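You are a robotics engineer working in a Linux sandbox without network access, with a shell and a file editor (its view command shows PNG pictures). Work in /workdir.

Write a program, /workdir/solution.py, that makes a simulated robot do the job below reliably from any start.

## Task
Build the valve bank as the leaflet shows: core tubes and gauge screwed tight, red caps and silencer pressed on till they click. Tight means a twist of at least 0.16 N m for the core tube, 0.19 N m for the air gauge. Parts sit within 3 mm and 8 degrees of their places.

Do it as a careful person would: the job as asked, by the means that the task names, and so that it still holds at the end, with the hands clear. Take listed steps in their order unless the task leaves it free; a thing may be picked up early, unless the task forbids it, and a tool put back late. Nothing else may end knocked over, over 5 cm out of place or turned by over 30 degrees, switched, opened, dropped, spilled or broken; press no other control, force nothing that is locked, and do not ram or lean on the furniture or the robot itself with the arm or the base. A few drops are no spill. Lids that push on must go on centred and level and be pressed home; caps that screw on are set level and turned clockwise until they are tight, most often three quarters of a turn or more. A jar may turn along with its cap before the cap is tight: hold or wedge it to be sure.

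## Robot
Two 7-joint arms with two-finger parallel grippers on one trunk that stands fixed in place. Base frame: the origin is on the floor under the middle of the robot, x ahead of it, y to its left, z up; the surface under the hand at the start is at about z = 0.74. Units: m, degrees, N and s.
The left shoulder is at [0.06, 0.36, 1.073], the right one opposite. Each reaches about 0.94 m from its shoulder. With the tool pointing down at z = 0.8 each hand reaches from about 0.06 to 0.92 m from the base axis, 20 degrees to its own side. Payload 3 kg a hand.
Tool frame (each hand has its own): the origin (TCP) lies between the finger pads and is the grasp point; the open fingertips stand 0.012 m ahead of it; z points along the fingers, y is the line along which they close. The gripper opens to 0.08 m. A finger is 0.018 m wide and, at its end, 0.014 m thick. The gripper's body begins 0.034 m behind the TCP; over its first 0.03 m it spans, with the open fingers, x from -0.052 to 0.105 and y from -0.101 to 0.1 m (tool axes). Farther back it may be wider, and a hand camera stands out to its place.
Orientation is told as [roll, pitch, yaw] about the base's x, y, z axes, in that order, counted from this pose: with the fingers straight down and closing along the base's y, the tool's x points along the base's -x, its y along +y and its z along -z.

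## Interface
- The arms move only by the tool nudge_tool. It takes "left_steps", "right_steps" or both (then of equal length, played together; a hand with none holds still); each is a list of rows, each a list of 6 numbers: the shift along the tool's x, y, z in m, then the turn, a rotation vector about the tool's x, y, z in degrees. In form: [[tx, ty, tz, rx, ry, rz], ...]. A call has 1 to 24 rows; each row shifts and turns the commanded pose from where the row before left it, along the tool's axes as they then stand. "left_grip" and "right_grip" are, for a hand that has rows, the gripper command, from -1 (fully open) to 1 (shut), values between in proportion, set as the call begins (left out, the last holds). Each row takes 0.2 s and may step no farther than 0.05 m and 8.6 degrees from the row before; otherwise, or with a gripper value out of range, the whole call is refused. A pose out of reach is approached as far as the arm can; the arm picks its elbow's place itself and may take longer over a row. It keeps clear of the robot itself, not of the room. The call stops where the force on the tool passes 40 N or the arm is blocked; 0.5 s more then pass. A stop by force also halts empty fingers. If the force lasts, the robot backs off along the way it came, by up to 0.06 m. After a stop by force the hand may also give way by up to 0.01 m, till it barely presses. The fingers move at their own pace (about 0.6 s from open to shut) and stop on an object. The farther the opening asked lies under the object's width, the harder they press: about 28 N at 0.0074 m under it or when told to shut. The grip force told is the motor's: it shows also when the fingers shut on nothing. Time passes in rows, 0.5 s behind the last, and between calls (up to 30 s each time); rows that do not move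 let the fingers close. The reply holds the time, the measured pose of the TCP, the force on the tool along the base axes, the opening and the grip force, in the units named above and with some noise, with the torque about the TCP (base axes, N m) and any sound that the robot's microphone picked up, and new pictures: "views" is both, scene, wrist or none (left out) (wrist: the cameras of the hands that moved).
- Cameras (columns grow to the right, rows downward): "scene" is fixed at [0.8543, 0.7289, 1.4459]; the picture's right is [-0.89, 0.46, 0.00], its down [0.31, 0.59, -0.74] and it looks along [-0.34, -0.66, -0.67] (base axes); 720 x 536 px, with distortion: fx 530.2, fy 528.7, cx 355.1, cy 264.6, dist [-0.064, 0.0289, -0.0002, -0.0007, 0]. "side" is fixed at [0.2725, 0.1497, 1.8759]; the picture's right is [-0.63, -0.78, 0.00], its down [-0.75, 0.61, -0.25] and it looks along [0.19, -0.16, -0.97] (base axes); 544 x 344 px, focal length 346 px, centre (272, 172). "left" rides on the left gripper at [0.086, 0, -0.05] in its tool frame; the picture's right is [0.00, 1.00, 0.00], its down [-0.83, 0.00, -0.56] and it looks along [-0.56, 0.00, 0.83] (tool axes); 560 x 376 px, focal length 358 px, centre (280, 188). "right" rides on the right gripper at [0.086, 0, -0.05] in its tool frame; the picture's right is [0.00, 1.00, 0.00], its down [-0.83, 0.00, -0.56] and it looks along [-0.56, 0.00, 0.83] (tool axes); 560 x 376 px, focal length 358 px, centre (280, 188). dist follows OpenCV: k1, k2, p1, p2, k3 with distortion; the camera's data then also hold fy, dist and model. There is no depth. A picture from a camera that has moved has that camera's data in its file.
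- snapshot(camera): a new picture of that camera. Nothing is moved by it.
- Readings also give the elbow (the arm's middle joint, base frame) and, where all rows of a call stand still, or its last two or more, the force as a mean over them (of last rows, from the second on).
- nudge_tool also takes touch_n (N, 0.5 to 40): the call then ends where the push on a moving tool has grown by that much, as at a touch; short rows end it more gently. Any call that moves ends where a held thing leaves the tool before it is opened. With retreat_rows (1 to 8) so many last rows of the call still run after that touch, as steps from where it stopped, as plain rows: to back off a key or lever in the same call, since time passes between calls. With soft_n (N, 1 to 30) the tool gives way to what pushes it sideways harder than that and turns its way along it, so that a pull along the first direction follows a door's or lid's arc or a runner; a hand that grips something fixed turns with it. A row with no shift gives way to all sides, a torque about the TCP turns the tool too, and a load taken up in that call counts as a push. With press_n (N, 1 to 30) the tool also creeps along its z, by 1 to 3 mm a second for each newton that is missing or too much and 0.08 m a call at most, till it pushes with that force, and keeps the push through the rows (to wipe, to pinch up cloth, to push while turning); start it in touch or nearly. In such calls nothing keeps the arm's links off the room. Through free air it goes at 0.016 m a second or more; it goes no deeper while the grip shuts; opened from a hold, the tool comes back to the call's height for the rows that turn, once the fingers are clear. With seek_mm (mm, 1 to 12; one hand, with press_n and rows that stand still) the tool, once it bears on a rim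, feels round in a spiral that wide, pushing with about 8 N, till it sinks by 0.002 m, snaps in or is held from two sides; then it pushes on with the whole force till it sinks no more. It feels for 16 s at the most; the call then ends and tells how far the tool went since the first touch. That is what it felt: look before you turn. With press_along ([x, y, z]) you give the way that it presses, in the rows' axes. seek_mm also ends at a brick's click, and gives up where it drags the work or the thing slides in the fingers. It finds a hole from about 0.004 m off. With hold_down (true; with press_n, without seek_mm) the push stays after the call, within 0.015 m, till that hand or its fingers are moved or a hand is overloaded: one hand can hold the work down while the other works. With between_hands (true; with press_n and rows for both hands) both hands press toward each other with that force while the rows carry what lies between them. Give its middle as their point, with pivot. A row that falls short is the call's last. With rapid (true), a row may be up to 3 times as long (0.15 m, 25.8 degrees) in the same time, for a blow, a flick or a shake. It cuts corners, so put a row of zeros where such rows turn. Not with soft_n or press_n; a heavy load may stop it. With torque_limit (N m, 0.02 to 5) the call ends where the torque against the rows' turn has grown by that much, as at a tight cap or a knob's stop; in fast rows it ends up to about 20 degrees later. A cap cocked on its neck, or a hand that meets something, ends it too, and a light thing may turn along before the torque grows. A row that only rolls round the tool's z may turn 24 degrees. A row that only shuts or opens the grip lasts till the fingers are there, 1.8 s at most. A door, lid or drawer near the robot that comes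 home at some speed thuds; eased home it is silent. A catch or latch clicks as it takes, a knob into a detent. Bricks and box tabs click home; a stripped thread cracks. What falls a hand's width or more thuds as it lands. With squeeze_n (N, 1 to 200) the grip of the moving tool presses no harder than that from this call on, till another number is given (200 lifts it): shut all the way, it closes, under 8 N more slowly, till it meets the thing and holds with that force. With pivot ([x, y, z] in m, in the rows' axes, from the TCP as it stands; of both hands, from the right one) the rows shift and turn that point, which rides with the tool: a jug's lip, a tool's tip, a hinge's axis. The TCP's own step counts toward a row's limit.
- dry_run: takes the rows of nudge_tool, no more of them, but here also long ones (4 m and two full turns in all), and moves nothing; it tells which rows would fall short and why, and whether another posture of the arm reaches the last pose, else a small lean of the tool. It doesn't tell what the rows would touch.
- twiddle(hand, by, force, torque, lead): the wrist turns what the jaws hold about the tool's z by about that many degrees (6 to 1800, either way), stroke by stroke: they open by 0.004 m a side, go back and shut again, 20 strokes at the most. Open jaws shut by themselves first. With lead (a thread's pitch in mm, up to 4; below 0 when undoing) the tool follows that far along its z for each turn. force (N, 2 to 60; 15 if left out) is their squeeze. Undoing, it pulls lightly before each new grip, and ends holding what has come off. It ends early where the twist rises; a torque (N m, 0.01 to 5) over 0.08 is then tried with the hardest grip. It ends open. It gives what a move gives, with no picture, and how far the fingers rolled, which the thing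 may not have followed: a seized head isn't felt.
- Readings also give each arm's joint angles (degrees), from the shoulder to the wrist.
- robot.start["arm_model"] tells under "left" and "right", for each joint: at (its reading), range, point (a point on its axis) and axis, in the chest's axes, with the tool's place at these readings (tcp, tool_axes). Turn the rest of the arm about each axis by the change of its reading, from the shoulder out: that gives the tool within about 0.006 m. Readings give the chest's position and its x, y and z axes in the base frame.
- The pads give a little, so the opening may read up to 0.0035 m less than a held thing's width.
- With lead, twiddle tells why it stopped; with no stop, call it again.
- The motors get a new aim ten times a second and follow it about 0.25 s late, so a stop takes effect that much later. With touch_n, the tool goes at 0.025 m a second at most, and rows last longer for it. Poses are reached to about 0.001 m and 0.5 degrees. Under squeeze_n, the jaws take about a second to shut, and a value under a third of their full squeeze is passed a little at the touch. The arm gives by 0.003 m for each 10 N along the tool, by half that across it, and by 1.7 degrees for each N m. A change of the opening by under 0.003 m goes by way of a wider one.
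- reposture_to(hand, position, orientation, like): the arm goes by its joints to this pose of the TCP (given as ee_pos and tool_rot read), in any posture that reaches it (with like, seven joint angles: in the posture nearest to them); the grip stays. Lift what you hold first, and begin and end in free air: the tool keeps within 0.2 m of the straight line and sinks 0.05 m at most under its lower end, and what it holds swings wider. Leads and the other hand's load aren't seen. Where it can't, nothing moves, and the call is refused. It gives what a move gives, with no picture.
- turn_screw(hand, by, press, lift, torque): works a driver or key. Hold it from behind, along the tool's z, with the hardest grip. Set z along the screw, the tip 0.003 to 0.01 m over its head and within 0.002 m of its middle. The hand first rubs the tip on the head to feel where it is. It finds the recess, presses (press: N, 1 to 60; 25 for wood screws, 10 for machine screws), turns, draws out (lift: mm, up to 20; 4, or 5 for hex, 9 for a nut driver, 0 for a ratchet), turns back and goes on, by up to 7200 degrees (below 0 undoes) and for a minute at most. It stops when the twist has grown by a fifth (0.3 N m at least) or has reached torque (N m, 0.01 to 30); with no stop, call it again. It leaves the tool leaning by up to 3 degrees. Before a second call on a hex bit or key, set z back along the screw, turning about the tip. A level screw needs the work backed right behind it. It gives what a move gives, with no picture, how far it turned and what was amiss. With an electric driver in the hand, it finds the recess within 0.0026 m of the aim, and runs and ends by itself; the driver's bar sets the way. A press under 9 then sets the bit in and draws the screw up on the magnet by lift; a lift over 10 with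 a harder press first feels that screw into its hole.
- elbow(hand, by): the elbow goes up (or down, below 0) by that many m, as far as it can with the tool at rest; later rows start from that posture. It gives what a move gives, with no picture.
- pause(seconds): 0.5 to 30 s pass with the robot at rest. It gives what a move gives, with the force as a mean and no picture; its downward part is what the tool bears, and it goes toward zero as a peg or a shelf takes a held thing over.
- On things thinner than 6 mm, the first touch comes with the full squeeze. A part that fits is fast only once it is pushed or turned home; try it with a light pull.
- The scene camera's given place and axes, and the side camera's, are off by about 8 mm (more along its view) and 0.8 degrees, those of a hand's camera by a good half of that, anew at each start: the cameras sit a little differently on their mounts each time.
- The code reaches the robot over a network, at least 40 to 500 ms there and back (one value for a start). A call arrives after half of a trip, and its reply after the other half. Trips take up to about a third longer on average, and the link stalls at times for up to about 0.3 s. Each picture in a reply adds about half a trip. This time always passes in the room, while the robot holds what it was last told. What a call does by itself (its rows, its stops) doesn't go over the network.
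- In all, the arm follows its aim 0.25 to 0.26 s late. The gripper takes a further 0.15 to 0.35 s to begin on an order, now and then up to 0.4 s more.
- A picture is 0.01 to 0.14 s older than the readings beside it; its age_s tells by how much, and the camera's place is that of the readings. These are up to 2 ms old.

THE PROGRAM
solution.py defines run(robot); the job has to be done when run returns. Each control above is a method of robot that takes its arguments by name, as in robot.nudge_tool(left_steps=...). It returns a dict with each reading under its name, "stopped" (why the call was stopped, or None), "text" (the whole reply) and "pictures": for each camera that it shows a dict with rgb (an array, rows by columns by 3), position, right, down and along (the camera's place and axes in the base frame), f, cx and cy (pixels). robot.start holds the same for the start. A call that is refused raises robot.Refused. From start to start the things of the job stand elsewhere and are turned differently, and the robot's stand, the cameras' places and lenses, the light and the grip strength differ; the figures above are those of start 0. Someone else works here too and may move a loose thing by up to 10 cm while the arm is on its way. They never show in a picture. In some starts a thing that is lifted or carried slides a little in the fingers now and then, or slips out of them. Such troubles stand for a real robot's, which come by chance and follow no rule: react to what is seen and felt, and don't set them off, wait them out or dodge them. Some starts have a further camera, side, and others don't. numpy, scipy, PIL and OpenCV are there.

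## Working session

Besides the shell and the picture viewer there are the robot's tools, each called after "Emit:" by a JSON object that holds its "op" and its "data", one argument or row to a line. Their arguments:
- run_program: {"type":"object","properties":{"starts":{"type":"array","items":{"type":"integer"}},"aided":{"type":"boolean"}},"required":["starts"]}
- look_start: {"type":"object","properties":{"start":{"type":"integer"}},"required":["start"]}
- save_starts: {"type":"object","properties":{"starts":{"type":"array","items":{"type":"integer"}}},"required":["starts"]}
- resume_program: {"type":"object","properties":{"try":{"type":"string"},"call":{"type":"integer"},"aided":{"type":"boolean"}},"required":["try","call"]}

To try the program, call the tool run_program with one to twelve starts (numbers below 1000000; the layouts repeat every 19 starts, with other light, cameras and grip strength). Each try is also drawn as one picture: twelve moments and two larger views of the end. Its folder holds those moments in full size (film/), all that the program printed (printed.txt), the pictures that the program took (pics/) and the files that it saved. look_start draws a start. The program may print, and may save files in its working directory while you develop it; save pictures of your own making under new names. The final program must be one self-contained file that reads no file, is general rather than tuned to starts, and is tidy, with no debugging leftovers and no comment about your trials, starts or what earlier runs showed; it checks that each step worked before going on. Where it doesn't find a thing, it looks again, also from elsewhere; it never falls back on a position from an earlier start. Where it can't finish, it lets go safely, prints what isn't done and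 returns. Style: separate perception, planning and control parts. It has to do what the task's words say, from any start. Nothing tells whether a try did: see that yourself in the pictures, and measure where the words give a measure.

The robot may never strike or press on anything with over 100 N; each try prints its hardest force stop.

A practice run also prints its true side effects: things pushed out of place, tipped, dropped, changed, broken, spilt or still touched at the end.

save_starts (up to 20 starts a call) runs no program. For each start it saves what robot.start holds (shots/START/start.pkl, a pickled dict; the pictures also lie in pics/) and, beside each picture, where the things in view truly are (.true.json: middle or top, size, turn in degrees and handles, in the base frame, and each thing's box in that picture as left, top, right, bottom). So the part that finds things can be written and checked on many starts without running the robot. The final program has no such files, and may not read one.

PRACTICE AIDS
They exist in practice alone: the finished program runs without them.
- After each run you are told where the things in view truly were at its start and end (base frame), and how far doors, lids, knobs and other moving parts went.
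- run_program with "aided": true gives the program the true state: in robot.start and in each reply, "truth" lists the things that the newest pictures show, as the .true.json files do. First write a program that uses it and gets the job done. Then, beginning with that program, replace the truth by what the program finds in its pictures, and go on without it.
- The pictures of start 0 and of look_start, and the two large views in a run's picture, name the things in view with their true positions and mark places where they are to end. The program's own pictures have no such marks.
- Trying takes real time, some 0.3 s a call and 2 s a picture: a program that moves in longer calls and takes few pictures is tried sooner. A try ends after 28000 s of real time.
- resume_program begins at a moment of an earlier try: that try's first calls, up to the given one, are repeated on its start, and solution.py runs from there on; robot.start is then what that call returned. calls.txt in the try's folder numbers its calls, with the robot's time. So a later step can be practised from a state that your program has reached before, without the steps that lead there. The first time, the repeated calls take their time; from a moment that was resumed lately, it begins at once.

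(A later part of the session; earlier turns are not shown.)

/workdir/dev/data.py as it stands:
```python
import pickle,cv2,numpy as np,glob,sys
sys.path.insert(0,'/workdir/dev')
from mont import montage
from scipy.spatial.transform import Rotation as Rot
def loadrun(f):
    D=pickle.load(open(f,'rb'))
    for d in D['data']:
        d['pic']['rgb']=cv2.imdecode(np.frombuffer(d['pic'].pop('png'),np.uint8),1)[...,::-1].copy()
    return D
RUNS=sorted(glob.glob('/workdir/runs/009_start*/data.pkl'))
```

```bash
cd /workdir && cat src/40_planning.py
```

```text
# ======================================================================================
# Planning
# ======================================================================================

HOVER = 0.06        # how far the hand stays back for its last look
WIDEST = 0.08
STROKE = 130        # how far the last joint is turned from its middle, either way
FOLDED, STRETCHED = 0.215, 0.719        # the least and the most from the shoulder to the wrist
TRUNK = 0.24        # how far the back of the hand has to stay from the robot's axis
PITCHES = (0, -15, -22, -25, 15, 25, 35, 45, 50)
PITCH_RANGE = (-26, 69)
LEANS = ((0, 0), (-20, 0), (20, 0), (40, 0), (0, -12), (0, 12))     # pitch and roll of rough grasps
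BARE_TABLE = relief([])
HAND_BODY = Shape(Solid(np.array([(x, y, z) for y in (-101, 101) for x, z in (
                      (35, -34), (-40, -34), (-52, -46), (-52, -150), (35, -150))]) * MM, None),
                  box((0, 106), (-30, 30), (-150, -35)),
                  drum([(60, -280), (60, -100)], sides=10))
WRIST = Shape(drum([(45, -65), (70, -30), (70, 30), (45, 65)], sides=8))


@dataclass(frozen=True)
class Hand:
    """What one arm can reach."""
    name: str
    side: int

    @property
    def shoulder(self):
        return np.array([0.06, 0.36 * self.side, 1.073])

    @property
    def parked(self):
        return pose((0.38, 0.54 * self.side, 1.04), attitude())

    def wrist(self, T):
        inward, along = (self.shoulder - T[:3, 3]) * [1, 1, 0], T[:3, 2]
        return T[:3, 3] - 0.207 * along + 0.088 * unit(inward - (inward @ along) * along)

    def stretch(self, T):
        return np.linalg.norm(self.wrist(T) - self.shoulder)

    def easy_spin(self, T):
        """The tool's yaw at which the last joint stands in the middle of its range."""
        return heading(T[:3, 3] - self.shoulder) - 45 * self.side

    def spin(self, T):
        return self.easy_spin(T) + wrap(lean_and_spin(T[:3, :3])[1] - self.easy_spin(T))

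    def strain(self, T, spin=0):
        """How awkward a pose is, given the best turn of the last joint; infinite if out of reach."""
        wrist, turned = self.wrist(T), self.spin(T) - self.easy_spin(T)
        stretch, hovering = (np.linalg.norm(wrist - back * T[:3, 2] - self.shoulder) for back in (0, HOVER))
        from_trunk = np.hypot(*backed(T, 0.207 + HOVER)[:2, 3])
        if not FOLDED < stretch < STRETCHED or hovering < FOLDED or abs(turned) > 148 or from_trunk < TRUNK:
            return np.inf
        x, y, _ = wrist
        return (np.interp(stretch, (FOLDED, 0.26, 0.62, 0.705, STRETCHED), (6, 0, 0, 3, 12))
                + ((turned - spin) / 100) ** 2 + 6 * ramp(x, 0.36, 0.24) * ramp(y * self.side, 0.0, -0.2)
                + 4 * ramp(from_trunk, TRUNK + 0.08, TRUNK))

    def path(self, start, end, stride, swivel=7.5):
        """Poses along a straight line; the tool turns the way round that the last joint allows."""
        a, b = (np.r_[T[:3, 3], lean_and_spin(T[:3, :3])[0], self.spin(T)] for T in (start, end))
        turning = np.linalg.norm((b - a)[3:5]) + abs(b - a)[6]
        count = int(np.ceil(max(np.linalg.norm((b - a)[:3]) / stride, turning / swivel, 1e-6)))
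        return [pose(v[:3], turn(*v[3:6]) @ attitude(v[6])) for v in np.linspace(a, b, count + 1)]


HANDS = (Hand("left", 1), Hand("right", -1))


def nearest_hand(spot):
    return min(HANDS, key=lambda hand: flat_distance(hand.shoulder, spot))


def outlooks(yaw, first=None):
    """Hands and poses from which the cameras cover the table, beginning on the side of a spot."""
    stations = ((0.33, 0.47, 0), (0.33, 0.15, 0), (0.48, 0.0, 0), (0.63, 0.15, 0), (0.66, 0.33, 50),
                (0.66, 0.5, 0), (0.52, 0.42, -100))
    hands = HANDS if first is None or first[1] > 0 else HANDS[::-1]
    return [(hand, pose((x, y * hand.side, 1.0), attitude((turned + yaw) * hand.side)))
            for hand in hands for x, y, turned in stations]


def tours(manifold):
    """Hands and poses from which each camera sees the collars from many sides."""
    stations = ((0.0, 0.19, 0, 0), (0.0, 0.16, -90, 0), (0.0, 0.18, -160, 0), (0.06, 0.21, -90, -12),
                (0.02, 0.17, 50, 0), (0.045, 0.14, 0, 20), (0.06, 0.125, 0, 0))
    return [(hand, pose(manifold[:3, 3] + (0, y * hand.side, z), attitude(yaw * hand.side, pitch)))
            for hand in HANDS[::-1] for y, z, yaw, pitch in stations]


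class Obstacles:
    """The table, the wall behind it and the things on it, as something to keep clear of."""

    def __init__(self, scene, without=None):
        points = np.vstack([thing.cloud for thing in scene.others(without)])
        self.points, self.wall = points[points[:, 2] > TABLE_Z + 2 * MM], scene.far_edge

    def clearance(self, shape, T, floor=TABLE_Z):
        """How far a shape stays from all of it, counted up to 30 mm."""
        corners = apply(T, shape.corners)
        low, high = corners.min(axis=0), corners.max(axis=0)
        least = min(low[2] - floor, self.wall - high[0], 0.03)
        if least < 0:
            return least
        near = self.points[((self.points > low - least) & (self.points < high + least)).all(axis=1)]
        return shape.distance(apply(inverse(T), near)).min(initial=least)

    def body_room(self, hand, T):
        room = self.clearance(HAND_BODY, T) - 2 * MM
        return room if room < 0 else min(room, self.clearance(WRIST, pose(hand.wrist(T))))

    def squeeze_in(self, hand, T, width):
        """The best opening for the fingers around something that wide, with its cost."""
        body, options = self.body_room(hand, T), [(np.inf, None)]
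        for cost, spare in ((0.0, 0.016), (0.7, 0.009), (2.0, 0.005)) if body > 0 else ():
            opening = min(round(width + spare, 3), WIDEST)
            room = min(body + 2 * MM, self.clearance(fingers(opening), T, floor=TABLE_Z - 5 * MM))
            if room > 0.3 * MM:
                options.append((cost + 6 * ramp(room, 5 * MM, 0), opening))
            if room > 5 * MM:
                break
        return min(options, key=lambda option: option[0])

    def reach_for(self, hand, T, width):
        """The same for taking hold of something, which has to be alone between the fingers."""
        cost, opening = self.squeeze_in(hand, T, width)
        alone = opening and self.clearance(jaws(opening), T, floor=0) > 0
        return (cost, opening) if alone else (np.inf, None)

    def route(self, hand, start, end, opening, load=None):
        """The corners of the lowest way that passes well over everything; None if there is none."""
        def free(T):
            carried = [(fingers(round(opening, 3)), T)] + ([(load.shape, T @ load.pose)] if load else [])
            return (hand.stretch(T) > folded
                    and all(self.clearance(*body, floor=TABLE_Z + 0.05) > 0.016 for body in carried)
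                    and self.clearance(HAND_BODY, T, floor=TABLE_Z + 0.05) > 0.012 and self.body_room(hand, T) > 0.01)

        roomy = max(FOLDED, min(0.3, hand.stretch(start) - 0.02, hand.stretch(end) - 0.02))
        inward = pose((0.45, (start[1, 3] + end[1, 3]) / 2, TABLE_Z), attitude())
        heights = np.arange(min(start[2, 3], end[2, 3]), 1.13, 0.012)
        for (folded, via), z in itertools.product(((roomy, []), (roomy, [inward]), (FOLDED, [inward])), heights):
            corners = [at_height(T, max(z, T[2, 3])) for T in (start, *via, end)]
            if all(free(T) for a, b in itertools.pairwise(corners) for T in hand.path(a, b, 0.02, swivel=12)):
                return [*corners, end]
        return None

    def stroke(self, hand, position, opening):
        """The first and last yaw of the longest clockwise turn that the upright hand is free to make."""
        def free(yaw):
            T = pose(position, attitude(yaw))
            return min(self.body_room(hand, T), self.clearance(fingers(round(opening, 3)), T) - 1 * MM) > 0

        yaws = hand.easy_spin(pose(position)) + np.arange(STROKE, -STROKE - 1, -5)
        longest = max((list(run) for clear, run in itertools.groupby(yaws, free) if clear), key=len, default=[0, 0])
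        return longest[0], longest[-1]

    def viewpoints(self, spot, distance=0.24):
        """Up to three hand poses that show a spot of the table from different sides."""
        options = []
        for hand, yaw, pitch, farther in itertools.product(HANDS, range(0, 360, 30), (0, 20, -15), (0, 0.1)):
            R = attitude(yaw, pitch)
            T = pose([*spot[:2], TABLE_Z + 0.02] - R @ apply(CAMERA_MOUNT, (0, 0, distance + farther)), R)
            cost = hand.strain(T) + abs(pitch) / 15 + 20 * farther + 2 * (hand.side * spot[1] < 0)
            if (cost < np.inf and T[0, 3] > 0.28 and hand.stretch(T) > 0.25
                    and min(self.body_room(hand, T), self.clearance(fingers(WIDEST), T)) > 0.02):
                options.append((cost, hand, yaw, T))
        chosen = []
        for option in sorted(options, key=lambda option: option[0]):
            if all(abs(wrap(option[2] - other[2])) > 70 for other in chosen):
                chosen.append(option)
        return [(hand, T) for _, hand, _, T in chosen[:3]]


@dataclass
class Move:
    """One hand takes a part at pick and lets go at place, where it is seated or on the table.

    In a rough move the part may shift as the fingers close on it."""
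    hand: Hand
    part: Thing
    width: float
    pick: np.ndarray
    opening: float
    place: np.ndarray
    release: float
    cost: float
    seated: bool = False
    rough: bool = False

    def __post_init__(self):
        self.result = self.place @ inverse(self.pick) @ self.part.pose


def pitches_for(kind, held, up, pitch):
    """The tool's pitches at which a part, taken at a pitch, has the given side up."""
    if not kind.round:
        x, y, z = held[:3, :3] @ up
        return {round(np.degrees(np.arctan2(x, -z)), 3)} if abs(y) < 0.2 else set()
    tilt = angle_between(up, UP)
    if abs(held[1, 2]) > 0.5:
        return {pitch} if abs(tilt - 90) < 15 else set()
    return {round(wrap(np.degrees(np.arctan2(held[0, 2], -held[2, 2])) + side * tilt), 3) for side in (-1, 1)}


class Planner:
    """Finds the next move for a part: onto its seat, or to the table so that it gets there later."""

    def __init__(self, scene, part):
        self.scene, self.part, self.kind = scene, part, part.kind
        self.obstacles = Obstacles(scene, without=part)

    @cached_property
    def free_spots(self):
        """Open places of the table, those between the arms and well away from the edge first."""
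        grid = np.array(list(itertools.product(np.arange(0.37, 0.72, 0.02), np.arange(-0.44, 0.45, 0.02), [TABLE_Z])))
        grid = grid[self.scene.inland[cell_of(grid)] > 0.05]
        room = KDTree(self.obstacles.points[:, :2]).query(grid[:, :2])[0]
        cost = (abs(grid[:, 1]) + 0.5 * abs(grid[:, 0] - 0.43) + 3 * np.maximum(0.09 - room, 0)
                + 2 * np.maximum(0.17 - self.scene.inland[cell_of(grid)], 0))
        spots = []
        for k in cost.argsort():
            if room[k] > 0.055 and all(flat_distance(grid[k], spot) > 0.07 for spot in spots):
                spots.append(grid[k])
        return spots[:10]

    @staticmethod
    def above_foot(part, T, width):
        """A tool pose, raised as far as keeps the fingertips off whatever a part rests on."""
        tips = apply(T, fingers(round(width, 3)).corners)[:, 2].min()
        return shifted(T, max(apply(part.pose, part.shape.corners)[:, 2].min() + 1.5 * MM - tips, 0) * UP)

    def grasps(self, part, pitches):
        """Cost, hand, width and tool pose of the ways to close the fingers squarely on a part."""
        axis = part.pose[:3, 2]
        for grip in self.kind.grips:
            closing = np.cross(UP, axis) if grip.axis is None else part.pose[:3, grip.axis]
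            if abs(closing[2]) > 0.3:
                continue
            standing = grip.axis is None and abs(axis[2]) > 0.99
            yaws = range(0, 360, 10) if standing else [heading(closing) - 90, heading(closing) + 90]
            point = part.middle if standing and axis[2] < 0 else apply(part.pose, np.array(grip.point) * MM)
            for hand, yaw, pitch in itertools.product(HANDS, yaws, pitches):
                R = attitude(yaw, pitch)
                cost = hand.strain(pose(point - PAD * R[:, 2], R)) + grip.cost + abs(pitch) / 12
                for aside in (0, 4 * MM, -4 * MM) if cost < np.inf else ():
                    pick = self.above_foot(part, pose(point - R @ (aside, 0, PAD), R), grip.width * MM)
                    yield cost + 3 * bool(aside), hand, grip.width * MM, pick

    def scoops(self):
        """The same of all the ways to get the part between the fingers so that friction holds it."""
        part, (points, normals, _) = self.part, self.kind.shape.surface
        offsets = list(itertools.product(np.arange(-4, 5) * 5 * MM, [0], np.arange(-5, 1) * 5 * MM))
        for yaw, (pitch, roll), offset in itertools.product(range(0, 360, 15), LEANS, offsets):
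            R = attitude(yaw, pitch, roll)
            T = self.above_foot(part, pose(part.middle + R @ offset, R), 0.03)
            held = inverse(T) @ part.pose
            x, y, z = apply(held, points).T
            swept, gripped = (abs(x) < 11 * MM) & (z < 14 * MM), (abs(x) < 8 * MM) & (z < 9.5 * MM)
            if gripped.sum() < 12:
                continue
            facing = normals @ held[1, :3]
            hold = min(facing[gripped & (y > y[gripped].max() - 1 * MM)].max(),
                       -facing[gripped & (y < y[gripped].min() + 1 * MM)].min())
            width, pick = np.ptp(y[swept]), T @ pose((0, (y[swept].min() + y[swept].max()) / 2, 0))
            cost = 20 * (1 - hold) + 200 * np.linalg.norm(offset) + (abs(pitch) + 2 * abs(roll)) / 12
            for hand in HANDS if hold > 0.8 and width < WIDEST - 5 * MM else ():
                if hand.strain(pick) < np.inf:
                    yield cost + hand.strain(pick), hand, width, pick

    def tilts(self, pick, held, up, seated):
        """Cost and tool axes, before any turn about the vertical, with which a part is let go with a side up."""
        pitch = np.degrees(np.arcsin(pick[2, 0]))
        for exact in pitches_for(self.kind, held, np.array(up, float), pitch):
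            lean = 0 if seated or abs(exact - pitch) < 30 else self.kind.lean if up[2] > 0.99 else 18
            for short in {0, lean / 2, lean}:
                tilt = exact - np.sign(exact - pitch) * short
                if PITCH_RANGE[0] < tilt < PITCH_RANGE[1]:
                    yield short / 3 + abs(tilt) / 30, attitude(0, tilt)

    def placings(self, hand, held, tilts, seat):
        """Cost, tool pose and part's pose of the ways to put down a held part, the cheapest first."""
        kind, options = self.kind, []
        for price, axes in tilts if HAND_BODY.distance(apply(held, kind.shape.corners)).min() > 2 * MM else ():
            yaws = range(0, 360, 30 if seat is None else 15)
            if seat is not None and not kind.round:
                yaws = [heading(seat[:, 0]) - heading(axes @ held[:3, 0])]
            wound_back = STROKE if seat is not None and kind.thread and axes[2, 2] < -0.9999 else 0
            for yaw, (rank, spot) in itertools.product(yaws, enumerate(self.free_spots if seat is None else [seat])):
                R = turn(z=yaw) @ axes @ held[:3, :3]
                result = resting(kind.shape, R, spot[None], BARE_TABLE)[0] if seat is None else pose(seat[:3, 3], R)
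                place = result @ inverse(held)
                options.append((hand.strain(place, wound_back) + 0.4 * rank + price, place, result))
        return sorted(options, key=lambda option: option[0])

    def best_placing(self, hand, width, placings, useful):
        best = (np.inf, None, None)
        for cost, place, result in itertools.takewhile(lambda placing: placing[0] < best[0], placings):
            crowding, release = self.obstacles.squeeze_in(hand, place, width)
            if cost + crowding < best[0] and useful(result):
                best = (cost + crowding, place, release)
        return best if best[0] < np.inf else None

    def combine(self, part, grasps, tilts, seat=None, useful=lambda result: True):
        """Gives each grasp that has room its best placing, and yields these moves, the cheapest first."""
        order, placed = itertools.count(), {}
        urgency = 6 * ramp(abs(apply(inverse(self.scene.manifold.pose), part.middle)[0]), 0.17, 0.1)
        queue = [(cost - urgency, next(order), grasp) for cost, *grasp in grasps]
        heapq.heapify(queue)
        while queue:
            cost, _, entry = heapq.heappop(queue)
            if isinstance(entry, Move):
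                yield entry
                continue
            hand, width, pick = entry
            held = inverse(pick) @ part.pose
            key = (hand, *pick[2, :3].round(3), *(held[:3, 2:] if self.kind.round else held).round(4).flat)
            crowding, opening = self.obstacles.reach_for(hand, pick, width) if placed.get(key, True) else (0, None)
            if opening and key not in placed:
                placed[key] = self.best_placing(hand, width, self.placings(hand, held, tilts(pick, held), seat), useful)
            if opening and placed[key]:
                price, place, release = placed[key]
                move = Move(hand, part, width, pick, opening, place, release, cost + crowding + price, seat is not None)
                heapq.heappush(queue, (move.cost, next(order), move))

    def moves(self, part, seat=None, up=UP, pitches=PITCHES, **options):
        """The moves that put a part on a seat, or else on the table with a side up."""
        return self.combine(part, self.grasps(part, pitches),
                            lambda pick, held: self.tilts(pick, held, up, seat is not None), seat, **options)

    def hindrance(self):
        """The cost of the easiest way to take the part squarely."""
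        best = 50.0
        for cost, hand, width, pick in sorted(self.grasps(self.part, PITCHES), key=lambda grasp: grasp[0]):
            if cost < best:
                best = min(best, cost + self.obstacles.reach_for(hand, pick, width)[0])
        return best

    def straight(self, part, seat):
        """Moves onto the seat with the fingers straight down."""
        return self.moves(part, seat, pitches=[0] if part.stands else [])

    def slanted(self, part, seat):
        """Series of other moves that bring a part on: to a better rest, or onto its seat if it can't stand."""
        if leans(part):
            return
        if not self.kind.lean:
            yield self.moves(part, seat)
        for up in self.kind.rests[0 if self.kind.lean else 2:rest_of(part)]:
            yield self.moves(part, up=up)

    def shifts(self, seat=None):
        """Moves that keep the part's rest and bring it to another open place, from where it can get on."""
        known = {}

        def useful(result):
            key = tuple((result[:3, 2:] if self.kind.round else result).round(2).flat)
            there = replace(self.part, pose=result)
            if key not in known:
                known[key] = flat_distance(there.middle, self.part.middle) > 0.04 and (
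                    seat is None or any(itertools.chain(self.straight(there, seat), *self.slanted(there, seat))))
            return known[key]

        return self.moves(self.part, up=self.kind.rests[rest_of(self.part)], useful=useful)

    def rescues(self):
        """Rough moves that take the part any way the fingers get at it, and bring it to an open place."""
        for move in self.combine(self.part, self.scoops(), lambda pick, held: [(0, pick[:3, :3])]):
            yield replace(move, rough=True)


def scouting(scene, spot):
    """Hand poses that show every patch of the table from two sides, the patches near a spot first."""
    grid = np.array(list(itertools.product(np.arange(0.32, 1.0, 0.18), np.arange(-0.66, 0.67, 0.22), [TABLE_Z])))
    middle = scene.manifold.middle if spot is None else spot
    patches = sorted(grid[scene.inland[cell_of(grid)] > 0], key=lambda patch: flat_distance(patch, middle))
    for side, patch in itertools.product((0, 1), patches):
        yield from Obstacles(scene).viewpoints(patch)[side:side + 1]


def whole_way(scene, move, start):
    """The corners of the hand's way from a pose through a whole move; None if there is no free way."""
    kind, load = move.part.kind, replace(move.part, pose=inverse(move.pick) @ move.part.pose)
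    over = shifted(move.place, (0.02 + move.seated * (kind.mouth - kind.home)) * UP)
    there = Obstacles(scene).route(move.hand, start, backed(move.pick, HOVER), move.opening)
    on = there and Obstacles(scene, without=move.part).route(move.hand, move.pick, over, move.width, load)
    return on and [*there, move.pick, *on, move.place, backed(move.place, HOVER)]


def best_of(*series):
    return itertools.islice(heapq.merge(*series, key=attrgetter("cost")), 16)


def unblocking_moves(scene, part):
    for neighbour in sorted(scene.loose, key=part.clearance):
        if neighbour is not part and part.clearance(neighbour) < 0.05:
            yield from best_of(Planner(scene, neighbour).shifts())


def clearing_moves(scene, kind):
    """Moves that take away the loose parts that this step would hem in."""
    before, after = copy.copy(scene), copy.copy(scene)
    before.loose = after.loose = []
    after.fitted = scene.fitted + [Thing(kind.shape, seat, kind) for seat in scene.seats(kind)]
    for part in itertools.chain(*map(scene.parts, STEPS[STEPS.index(kind):])):
        near = any(flat_distance(part.middle, seat[:, 3]) < 0.16 for seat in scene.seats(kind))
        hindrance = Planner(after, part).hindrance() if near else 0
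        if hindrance > 7 and hindrance > Planner(before, part).hindrance() + 5:
            yield from best_of(Planner(scene, part).shifts())
            yield from unblocking_moves(scene, part)


def next_moves(scene, kind):
    """The moves worth trying for the next part of a kind, the best first."""
    if kind is not STEPS[0] and len(scene.seats(kind)) == len(kind.seats):
        yield from clearing_moves(scene, kind)
    parts = sorted(scene.parts(kind), key=lambda part: -part.middle[1])
    pairs = [(Planner(scene, part), seat) for part, seat in zip(parts, scene.seats(kind))]
    for standing in (False, True):
        group = [(planner, seat) for planner, seat in pairs if planner.part.stands == standing]
        yield from best_of(*(planner.straight(planner.part, seat) for planner, seat in group))
        for planner, seat in group:
            for series in planner.slanted(planner.part, seat):
                yield from best_of(series)
        for planner, seat in group:
            yield from best_of(planner.shifts(seat))
            yield from best_of(planner.moves(planner.part, seat) if not leans(planner.part) else planner.shifts())
            yield from best_of(planner.rescues())
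    for part in parts:
        yield from unblocking_moves(scene, part)
```

```bash
cd /workdir && cat src/50_control.py; cat dev/mk.sh; cat dev/dlog.py
```

```text
# ======================================================================================
# Control
# ======================================================================================

STILL = [0.0] * 6
MOST_ROWS = 24
SHUT, EMPTY = 0.0, 4 * MM
FULL_SQUEEZE, SCREW_SQUEEZE = 200, 24
LEAD = 1 * MM


class Trouble(Exception):
    """A step has not worked out, and may be tried again."""


class Defeat(Exception):
    """The job cannot be finished."""


def difference(a, b):
    """The shift and the turn that lead from one pose to another, along the first one's axes."""
    step = inverse(a) @ b
    return step[:3, 3], Rotation.from_matrix(step[:3, :3]).as_rotvec(degrees=True)


def close(a, b, distance, angle):
    shift, twist = difference(a, b)
    return np.linalg.norm(shift) < distance and np.linalg.norm(twist) < angle


class Rig:
    """The robot, its newest reply, and how many parts it has heard click in and not pop out again."""

    def __init__(self, robot):
        self.robot, self.reply, self.clicks = robot, robot.start, 0

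    def ask(self, tool, **arguments):
        try:
            return getattr(self.robot, tool)(**arguments)
        except self.robot.Refused as refusal:
            raise Trouble(f"the robot refused a call: {refusal}") from refusal

    def act(self, tool, **arguments):
        """Makes a call that moves the robot and returns why it was stopped, or None."""
        self.reply = self.ask(tool, **arguments)
        sounds = " ".join(line for line in self.reply["text"].splitlines() if line.startswith("heard"))
        self.clicks += sounds.count("snap") - sounds.count("pop")
        return self.reply["stopped"]


class Arm:
    """Moves one arm by poses in the base frame.

    The goal is the pose that it is held at; the load is the part that it holds, in the tool's frame."""

    def __init__(self, rig, hand):
        self.rig, self.hand, self.name = rig, hand, hand.name
        self.calibration = Calibration()
        self.goal, self.load = self.pose, None
        self.first_posture = self.reading("joint angles").tolist()

    def reading(self, name):
        return np.array(self.rig.reply[f"{self.name}_{name}"])

    @property
    def pose(self):
        roll, pitch, yaw = self.reading("tool_rot")
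        return pose(self.reading("ee_pos"), attitude(yaw, pitch, roll))

    @property
    def gap(self):
        return float(self.reading("finger_gap"))

    @property
    def swivel(self):
        """How far the elbow has swung from the top, about the line from the shoulder to the wrist."""
        line = unit(self.hand.wrist(self.pose) - self.hand.shoulder)
        elbow = self.reading("elbow") - self.hand.shoulder
        return angle_between(np.cross(line, elbow), np.cross(line, UP))

    @property
    def contorted(self):
        """Whether the elbow hangs out to the side or the shoulder has flipped over."""
        return self.swivel > 35 or abs(self.reading("joint angles")[[0, 2]]).max() > 95

    def raise_elbow(self, allowed=15):
        if self.swivel > allowed:
            self.rig.act("elbow", hand=self.name, by=0.25)

    def rows_through(self, corners, stride, swivel=7.5):
        rows = []
        for start, end in itertools.pairwise([self.goal, *corners]):
            if not close(start, end, 0.01 * MM, 0.01):
                path = self.hand.path(start, end, stride, swivel)
                rows += [np.concatenate(difference(a, b)).tolist() for a, b in itertools.pairwise(path)] + [STILL]
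        return rows or [STILL]

    def play(self, rows, opening=None, **options):
        """Plays rows and returns why they ended early, or None."""
        if opening is not None:
            options[f"{self.name}_grip"] = float(np.clip(1 - 2 * opening / WIDEST, -1, 1))
        for first in range(0, len(rows), MOST_ROWS):
            batch = rows[first:first + MOST_ROWS]
            stop = self.rig.act("nudge_tool", **{f"{self.name}_steps": batch}, **options)
            for row in batch:
                self.goal = self.goal @ pose(row[:3], turn(*row[3:]))
            if not stop and "out of reach" in self.rig.reply["text"]:
                stop = "the pose is out of reach"
            if stop or "press_n" in options or not close(self.goal, self.pose, 2 * MM, 2):
                self.goal = self.pose
            if stop:
                return stop
        return None

    def reaches(self, corners):
        rows = [row for row in self.rows_through(corners, stride=1.0, swivel=60) if row is not STILL]
        return not rows or "short by" not in self.rig.ask("dry_run", **{f"{self.name}_steps": rows})["text"]

    def move(self, *corners, stride=0.04, **options):
        stop = self.play(self.rows_through(corners, stride), **options)
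        if stop:
            raise Trouble(f"the {self.name} arm was held up: {stop}")

    def back_off(self):
        self.move(backed(self.goal, HOVER), stride=0.02)

    def withdraw(self):
        """Lets go of whatever the fingers hold, and backs off if it can."""
        self.load = None
        if self.reading("grip_force") > 3:
            self.grip(self.gap + 8 * MM)
        with suppress(Trouble):
            self.back_off()

    def unwind(self):
        """Rises as far as it can and goes to the parked pose by its joints, into a posture like the first."""
        parked = self.hand.parked
        self.play(self.rows_through([at_height(self.goal, parked[2, 3] + 0.03)], stride=0.03))
        self.rig.act("reposture_to", hand=self.name, position=parked[:3, 3].tolist(), orientation=[0, 0, 0],
                     like=self.first_posture)
        self.goal = self.pose

    def settle(self, target, tolerance=0.35 * MM):
        """Goes to a pose and works off the error that friction in the joints leaves."""
        for _ in range(5):
            self.move(target, stride=0.015)
            miss, twist = difference(target, self.pose)
            if np.linalg.norm(miss * [1, 1, 0.5]) < tolerance and np.linalg.norm(twist) < 0.6:
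                return
            self.goal = target @ pose(0.6 * miss, turn(*0.6 * twist))

    def feel(self, target, force, stride=2 * MM):
        """Goes slowly toward a pose and tells whether it met something on the way."""
        return bool(self.play(self.rows_through([target], stride)[:-1] or [STILL], touch_n=force))

    def push(self, force, rows=(STILL,) * 3, **options):
        """Presses straight down."""
        return self.play(list(rows), press_n=force, press_along=(-self.goal[2, :3]).tolist(), **options)

    def roll(self, angle, pace=24, lead=0.0, **options):
        """Turns clockwise about the fingers, as seen from behind, and returns why it ended early, or None."""
        count = max(1, int(np.ceil(abs(angle) / pace)))
        return self.play([[0.0, 0.0, lead * angle / 360 / count, 0.0, 0.0, angle / count]] * count, **options)

    def grip(self, opening, squeeze=FULL_SQUEEZE):
        self.play([STILL], opening, squeeze_n=squeeze)

    def let_go(self, opening):
        """Opens the fingers and returns the load as it was left."""
        part, self.load = replace(self.load, pose=self.pose @ self.load.pose), None
        self.grip(opening)
        return part

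    def look(self):
        """A picture of the hand's camera, taken at rest."""
        self.play([STILL], views="wrist")
        return View(self.rig.reply["pictures"][self.name], self.reading("ee_pos"), self.gap, self.calibration)
cd /workdir; cat src/*.py > solution.py; [ -n "$1" ] && cat dev/dlog.py >> solution.py; [ "$1" = drop ] && cat dev/drop.py >> solution.py; python -m py_compile solution.py; wc -l solution.py


# ---------------- development logging ----------------
import pickle, time, traceback, functools
LOG = open('log.txt', 'w'); CALLS = open('replies.txt', 'w'); DATA = open('views.pkl', 'wb'); JOB = []; NV = [0]; NC = [0]
def log(*a):
    t = JOB[0].rig.reply['time_s'] if JOB else 0
    print('%4.0f #%d' % (t, NC[0]), *a, file=LOG, flush=True)
def f3(v, n=4): return '(' + ' '.join(f'{x:.{n}f}' for x in v) + ')'
def ypr(T):
    y, p, r = Rotation.from_matrix(T[:3, :3] @ FINGERS_DOWN).as_euler('ZYX', degrees=True)
    return '%.3f %.3f %.3f y%d p%d' % (*T[:3, 3], round(y), round(p))
def desc(p): return '%s%s t%d s%.2f' % (p.kind.name, f3(p.middle), angle_between(p.pose[:3, 2], UP), p.score)
TN = {'plunger': 'valve plunger', 'core tube': 'core tube', 'coil': 'valve coil', 'cap': 'coil cap', 'air gauge': 'air gauge', 'silencer': 'exhaust silencer'}
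def true_of(kind, xyz):
    L = [t for t in JOB[0].rig.reply.get('truth') or [] if t['name'] == TN[kind.name] and np.linalg.norm(np.subtract(t['centre'], xyz)) < 0.15]
    if not L: return ''
    t = min(L, key=lambda t: np.linalg.norm(np.subtract(t['centre'], xyz)))
    return 'TRUE d=%s tilt %s yaw %s' % (f3((np.array(t['centre']) - xyz) * 1000, 1), t['tilt'], t['yaw'])
_ask = Rig.ask
def ask(self, tool, **kw):
    r = _ask(self, tool, **kw); NC[0] += 1
    h = kw.get('hand') or ('left' if 'left_steps' in kw else 'right')
    opts = {k: v for k, v in kw.items() if not k.endswith('steps')}
    extra = ' | '.join(x[:260] for x in r['text'].split('\n') if not x.startswith(('left_', 'right_', 'chest', 'time_s')) and 'allow a turn' not in x)
    if tool == 'dry_run':
        print(NC[0], 'dry', h, {k: v for k, v in r.items() if k not in ('text', 'truth', 'pictures') and not k.startswith(('left_', 'right_', 'chest'))}, extra, file=CALLS, flush=True)
        if 'short' in r['text']: log('  veto', extra[:200])
    else:
        print(NC[0], f"t={r['time_s']:.1f} {h} n={len(kw.get(h+'_steps', []))} {opts} p={r[h+'_ee_pos']} r={r[h+'_tool_rot']} F={r[h+'_ft_force']} T={r[h+'_ft_torque']} gap={r[h+'_finger_gap']} gf={r[h+'_grip_force']} el={r[h+'_elbow'][2]} q={r[h+'_joint angles']}".replace(', ', ' '), extra, file=CALLS, flush=True)
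        if 'heard' in r['text'] and 'snap' not in r['text']: log('  HEARD', [x for x in r['text'].split('\n') if 'heard' in x])
        if r['stopped'] and not any(w in r['stopped'] for w in ('as was asked', 'amount asked', 'it sank')): log('  STOP', r['stopped'][:200])
        if tool == 'nudge_tool' and 'out of reach' in r['text']: log('  SHORT', extra[:160])
        if 'leant' in r['text']: log('  LEANT', extra[:100])
        if r[h + '_elbow'][2] < 0.95: log('  LOW ELBOW', r[h + '_elbow'])
    return r
Rig.ask = ask
_look = Arm.look
def look(self):
    v = _look(self); r = self.rig.reply; p = dict(r['pictures'][self.name]); p['png'] = cv2.imencode('.png', p.pop('rgb')[..., ::-1])[1].tobytes()
    sc = JOB[0].scene; dump = lambda L: [(t.kind.name, t.pose, t.score) for t in L]
    pickle.dump(dict(n=NV[0], hand=self.name, pic=p, tcp=r[self.name + '_ee_pos'], gap=self.gap, truth=r.get('truth'), mount=self.calibration.mount, gain=self.calibration.gain,
                     load=self.load and dump([self.load])[0], loose=sc and dump(sc.loose), fitted=sc and dump(sc.fitted), manifold=sc and sc.manifold.pose), DATA); DATA.flush()
    v.n = NV[0]; NV[0] += 1
    return v
Arm.look = look
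def after(owner, name, say):
    f = getattr(owner, name) if owner else globals()[name]
    @functools.wraps(f)
    def g(*a, **k):
        t = time.process_time(); c = NC[0]
        try: r = f(*a, **k)
        except Trouble as e:
            if not getattr(e, 'told', 0): log('  TROUBLE in', name, e); e.told = 1
            raise
        m = say(r, *a, **k)
        if m: log(m, ('cpu %.0f' % (time.process_time() - t)) if time.process_time() - t > 6 else '')
        return r
    setattr(owner, name, g) if owner else globals().__setitem__(name, g)
def foot(arm): return 'foot %.1f' % (((arm.pose @ arm.load.pose)[2, 3] - TABLE_Z) * 1000) if arm.load else 'z %.4f' % arm.pose[2, 3]
after(None, 'calibrate', lambda r, *a: 'manifold %s %.2f err %.2f' % (f3(r[0][:2, 3]), heading(r[0][:, 0]), r[1]))
after(Cell, 'survey', lambda r, s: 'survey: ' + ' '.join('%s %d' % (k.name, sum(p.kind is k for p in s.scene.loose)) for k in STEPS) + ' blocks %d leaflets %d odd: ' % (len(s.scene.blocks), len(s.scene.leaflets)) + '; '.join(desc(p) for p in s.scene.loose if rest_of(p)))
after(None, 'choose', lambda m, *a: 'MOVE %s %s [%s] o%.3f -> [%s] %s c%.1f' % (desc(m.part), m.hand.name, ypr(m.pick), m.opening, ypr(m.place), 'seat' if m.seated else 'ROUGH' if m.rough else 'TABLE', m.cost) if m else 'NO MOVE')
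_aim = Errand.aim
def aim(s):
    m = s.move
    try: _aim(s)
    finally: log('  aim v%d corr %s %s %s' % (NV[0] - 1, f3((s.move.pick - m.pick)[:2, 3] * 1000, 1), desc(s.part) if s.move is m else 's%.2f' % s.part.score, true_of(s.kind, s.part.middle)))
Errand.aim = aim
_pih = pose_in_hand
def pose_in_hand(load, view):
    r = _pih(load, view); d, w = difference(load.pose, r); th = Thing(load.shape, view.tool @ r)
    log('  hand v%d' % view.n, 'SLID %s %s' % (f3(d * 1000, 1), f3(w, 0)) if np.abs(d).max() > 1e-6 else '', 's%.2f' % own_score(th, [view], []), 'gap', view.gap, true_of(load.kind, th.middle))
    return r
_miss = is_missing
def is_missing(thing, views, others):
    r = _miss(thing, views, others); ms = [Match(thing, [view], others) for view in views]
    log('  check v%d' % views[0].n, thing.kind.name, 'MISSING' if r else '', [m.sightings and 'share %.2f broad %.2f' % (m.sightings[0].share, m.rate(thing.pose[None], True)[0]) for m in ms], true_of(thing.kind, thing.middle))
    return r
after(Errand, 'has_caught', lambda r, s: '  CAUGHT %s' % r)
for _n in ('aim', 'take', 'carry', 'fit', 'lower'): after(Errand, _n, lambda *a: None)
after(Errand, 'abort', lambda r, s: '  ABORTED gap %.4f' % s.arm.gap)
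after(Errand, 'insert', lambda r, s: '  in ' + foot(s.arm) + ' ' + true_of(s.kind, apply(s.move.result, s.kind.shape.middle)))
after(Arm, 'push', lambda r, arm, force, *a, **k: '  push %d%s %s %s' % (force, ' seek' if k else '', foot(arm), 'snap' if 'snap' in arm.rig.reply['text'] else ''))
after(Arm, 'unwind', lambda r, arm: '  UNWIND ' + arm.name)
after(Pressing, 'tamp', lambda r, s, p: '  TAMP %s %s' % (desc(p), s.done))
after(Cell, 'reconsider', lambda r, s, k: '  RECONSIDERED ' + k.name)
after(Screwing, 'run_down', lambda r, s: '  run_down %d' % s.turned)
after(Screwing, 'tighten', lambda r, s: '  tighten %s z %.4f ' % (r, s.arm.pose[2, 3]))
after(Errand, 'set_down', lambda r, s, res, o: '  set ' + desc(s.scene.loose[-1]) + ' ' + true_of(s.scene.loose[-1].kind, s.scene.loose[-1].middle))
_comb = Scene.comb
def comb(s, kinds, views, effort, **k):
    n, t, L = len(s.loose), time.process_time(), [x.name for x in kinds if s.lacks(x)]; _comb(s, kinds, views, effort, **k)
    if L: log('  comb', L, list(k), 'cpu %.0f' % (time.process_time() - t), [desc(p) for p in s.loose[n:]])
Scene.comb = comb
after(Cell, 'inspect', lambda r, s, spot, kinds: '  inspect %s v%s lacks %s: %s' % (f3(spot[:2], 3), [v.n for v in r], [k.name for k in STEPS if s.scene.lacks(k)], '; '.join(desc(p) for p in s.scene.loose if p.pose[2, 2] < 0.99)))
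after(Scene, 'disbelieve', lambda r, s, p: '  GONE ' + desc(p))
_disc = Scene.discover
def discover(self, views, *a, **k):
    n = len(self.loose); _disc(self, views, *a, **k)
    if n or self.fitted:
        for p in self.loose[n:]: log('  NEW', desc(p), true_of(p.kind, p.middle))
Scene.discover = discover
_init = Cell.__init__
def init(self, robot): _init(self, robot); JOB.append(self)
Cell.__init__ = init
_Sinit = Scene.__init__
def sinit(self, *a):
    _Sinit(self, *a); pickle.dump((self.manifold.pose, self.inland.astype(np.float16), self.far_edge, None, [t.pose for t in self.leaflets], [t.pose for t in self.blocks]), open('scene.pkl', 'wb'))
Scene.__init__ = sinit
_run = run
def run(robot):
    try: _run(robot)
    except Exception: log(traceback.format_exc()); print('CRASH')
    import resource; log('END cpu %.0f' % time.process_time(), 'MB', resource.getrusage(0).ru_maxrss // 1024, 'clicks', JOB[0].rig.clicks)
```

```bash
cd /workdir && ls runs/027_start232/pics/*.png | xargs -n1 basename | sort -n | tr '\n' ' '; echo; awk '$2>690 && $2<1100' runs/027_start232/calls.txt | grep -v dry_run | tr '\n' ';' | sed 's/ s nudge_tool/n/g'; echo; cat dev/mont.py
```

```text
000_left.png 000_right.png 000_scene.png 000_side.png 007_left.png 010_left.png 014_left.png 017_left.png 021_left.png 024_left.png 028_left.png 034_right.png 037_right.png 041_right.png 044_right.png 048_right.png 051_right.png 055_right.png 058_right.png 063_right.png 068_right.png 073_right.png 077_right.png 080_right.png 084_right.png 092_left.png 097_left.png 101_left.png 105_left.png 109_left.png 112_left.png 116_left.png 120_left.png 129_left.png 140_left.png 143_left.png 156_left.png 166_left.png 170_left.png 179_left.png 191_left.png 197_right.png 209_right.png 220_right.png 227_left.png 236_left.png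 300_left.png 311_left.png 367_left.png 379_left.png 433_left.png 442_left.png 496_right.png 500_right.png 503_right.png 508_right.png 529_right.png 547_left.png 551_left.png 555_left.png 579_left.png 597_right.png 600_right.png 604_right.png 628_left.png 642_left.png 645_left.png 649_left.png 674_left.png 695_right.png 698_right.png 702_right.png 726_left.png 740_left.png 743_left.png 747_left.png 770_left.png 788_right.png 791_right.png 795_right.png 819_left.png 833_left.png 836_left.png 840_left.png 863_left.png 882_right.png 885_right.png 889_right.png 912_left.png 927_left.png 930_left.png 934_left.png 957_left.png 976_right.png 979_right.png 983_right.png 1007_left.png 1020_left.png 1023_left.png 1027_left.png 1050_left.png 1066_right.png 1069_right.png 1073_right.png 1097_left.png 1109_left.png 1112_left.png 1116_left.png 1140_left.png 1158_right.png 1161_right.png 1165_right.png 1189_left.png 1205_left.png 1208_left.png 1212_left.png 1236_left.png 1256_right.png 1259_right.png 1263_right.png 1287_left.png 1301_left.png 1304_left.png 1308_left.png 1331_left.png 1350_right.png 1353_right.png 1357_right.png 1379_left.png 1392_left.png 1395_left.png 1400_left.png 
447 691.2n;448 692.0n;449 694.2n;451 696.0n;452 696.8n;454 700.2n;455 701.0n;457 706.7n;458 707.5n;459 708.4n;477 785.6n;478 786.4n;479 787.6n;480 790.5n;481 792.1n;482 792.9n;483 793.9n;484 794.9n;485 796.6n;486 802.2n;487 803.6n;488 806.6n;489 807.8n;490 809.2n;492 817.2n;493 818.0n;495 823.6n;496 824.4n;498 828.0n;499 828.8n;501 834.5n;502 835.3n;503 836.1n;505 859.3n;506 860.9n;524 937.5n;525 938.3n;526 939.6n;527 942.4n;528 944.0n;529 944.8n;530 946.5n;531 947.6 s elbow;532 951.6n;533 952.7 s elbow;534 955.9n;535 957.1n;536 958.5n;538 967.4n;539 968.8n;541 972.8n;542 973.6n;544 977.1n;545 977.9n;547 983.7n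;548 984.7n;549 985.5n;567 1047.6n;568 1049.2 s elbow;570 1055.7n;571 1057.1n;572 1057.9n;573 1059.2n;574 1062.0n;575 1063.6n;576 1064.4n;577 1065.4n;578 1067.5n;579 1071.6n;580 1074.7n;581 1075.9n;582 1077.5n;584 1079.4n;585 1080.2n;587 1083.9n;588 1084.7n;590 1090.5n;591 1091.5n;592 1092.3n;
import sys, cv2, numpy as np
def montage(files, out, cols=3, scale=1.0, labels=None):
    ims=[cv2.imread(f) if isinstance(f,str) else f for f in files]
    ims=[cv2.resize(i,None,fx=scale,fy=scale,interpolation=cv2.INTER_AREA if scale<1 else cv2.INTER_CUBIC) for i in ims]
    h=max(i.shape[0] for i in ims); w=max(i.shape[1] for i in ims)
    rows=(len(ims)+cols-1)//cols
    M=np.zeros((rows*h,cols*w,3),np.uint8)
    for k,i in enumerate(ims):
        r,c=divmod(k,cols); M[r*h:r*h+i.shape[0],c*w:c*w+i.shape[1]]=i
        t=labels[k] if labels else (files[k][-28:] if isinstance(files[k],str) else str(k))
        cv2.putText(M,t,(c*w+4,r*h+14),0,0.45,(0,255,255),1)
    cv2.imwrite(out,M)
if __name__=='__main__':
    montage(sys.argv[4:],sys.argv[1],int(sys.argv[2]),float(sys.argv[3]))
```

```bash
cd /workdir/runs/027_start232/pics && python /workdir/dev/mont.py /workdir/view/a.png 4 0.75 496_right.png 500_right.png 503_right.png 508_right.png 529_right.png 547_left.png 551_left.png 555_left.png 579_left.png 597_right.png 600_right.png 604_right.png; ls ..; cat /workdir/dev/lib.py; cat /workdir/dev/h4.py | head -60
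```

```text
calls.txt
film
film.png
pics
printed.txt
solution.py
import sys,glob; sys.path.insert(0,'/workdir/dev')
from data import *
for _f in sorted(glob.glob('/workdir/src/[1-4]*.py')): exec(compile(open(_f).read(),_f,'exec'))
def views_of(D):
    cal={'left':Calibration(),'right':Calibration()}; V=[]
    for d in D['data']:
        h=d['hand']; v=View(d['pic'],d['read'][h+'_ee_pos'],d['read'][h+'_finger_gap'],cal[h]); v.tag=d['tag']; v.hand=h; v.truth=d['truth']; V.append(v)
    return V,cal
def prepared(f):
    D=loadrun(f); V,cal=views_of(D)
    M=find_manifold([v for v in V if v.tag=='survey'])
    M,err=calibrate([v for v in V if v.tag!='close'],M)
    return D,V,cal,M,err
def bgr(v): return np.ascontiguousarray(np.clip(v.rgb,0,255).astype(np.uint8)[...,::-1])
import os,pickle
def cached(f):
    D=loadrun(f); V,cal=views_of(D); c=f.replace('data.pkl','cal.pkl')
    if os.path.exists(c):
        M,m=pickle.load(open(c,'rb'))
        for h in cal: cal[h].mount=m[h]
    else:
        M,err=calibrate([v for v in V if v.tag!='close'],find_manifold([v for v in V if v.tag=='survey']))
        pickle.dump((M,{h:cal[h].mount for h in cal}),open(c,'wb'))
    return D,V,cal,M
SH={'valve plunger':'PLUNGER','core tube':'TUBE','valve coil':'COIL','coil cap':'CAP','air gauge':'GAUGE','exhaust silencer':'SILENCER'}
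def true_thing(t):
    c=np.array(t['centre']); R=np.eye(3); 
    if t['name']=='valve coil':
        R=turn(z=t['yaw']+90); c=c-R[:,0]*0.0225
    return Thing(globals()[SH[t['name']]],pose([c[0],c[1],t['foot_top_z'][0]],R))
def draw(im,v,th,col=(0,255,255),s=1,o=(0,0),others=()):
    S=Sighting(th,v,others)
    if len(S.lines):
        for u in (v.project(S.lines,th.pose)[0]+0.5-o)*s-0.5: cv2.circle(im,tuple(np.round(u*16).astype(int).tolist()),10,col,-1,cv2.LINE_AA,4)
def crop(v,th,size=110,s=3,col=(255,0,255)):
    c=v.project(th.middle[None])[0][0]; o=np.clip(np.round(c-size/2).astype(int),0,[560-size,376-size])
    im=cv2.resize(bgr(v)[o[1]:o[1]+size,o[0]:o[0]+size],None,fx=s,fy=s,interpolation=cv2.INTER_CUBIC); draw(im,v,th,col,s,o); return im
XY=np.eye(6)[[0,1]]; XYA=np.eye(6)[[0,1,5]]
exec(open('/workdir/dev/rv.py').read().split("if __name__")[0])
# is_missing scores with and without the part there; in-hand check
for run in sys.argv[1:]:
    R=records(run); out={}; sl=0
    for d in R:
        if d['load']:
            load=thing(d['load']); P=pose_in_hand(load,view_of(d)); sl+=P is not load.pose
        elif d['fitted'] is not None and d['n']>28:
            sc=scene_at(run,d); v=view_of(d)
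            for k in STEPS:
                if sc.seats(k):
                    for seat in sc.seats(k):
                        if flat_distance(seat[:,3],v.tool[:,3])>0.05 and flat_distance(seat[:,3],v.tool[:,3])<0.07:
                            th=Thing(k.shape,seat,k); m=Match(th,[v],sc.things)
                            if m.sightings: out.setdefault(k.name,[]).append(round(float(m.rate(seat[None],True)[0]),2))
                    break
    print(run,'slid',sl,out)
```

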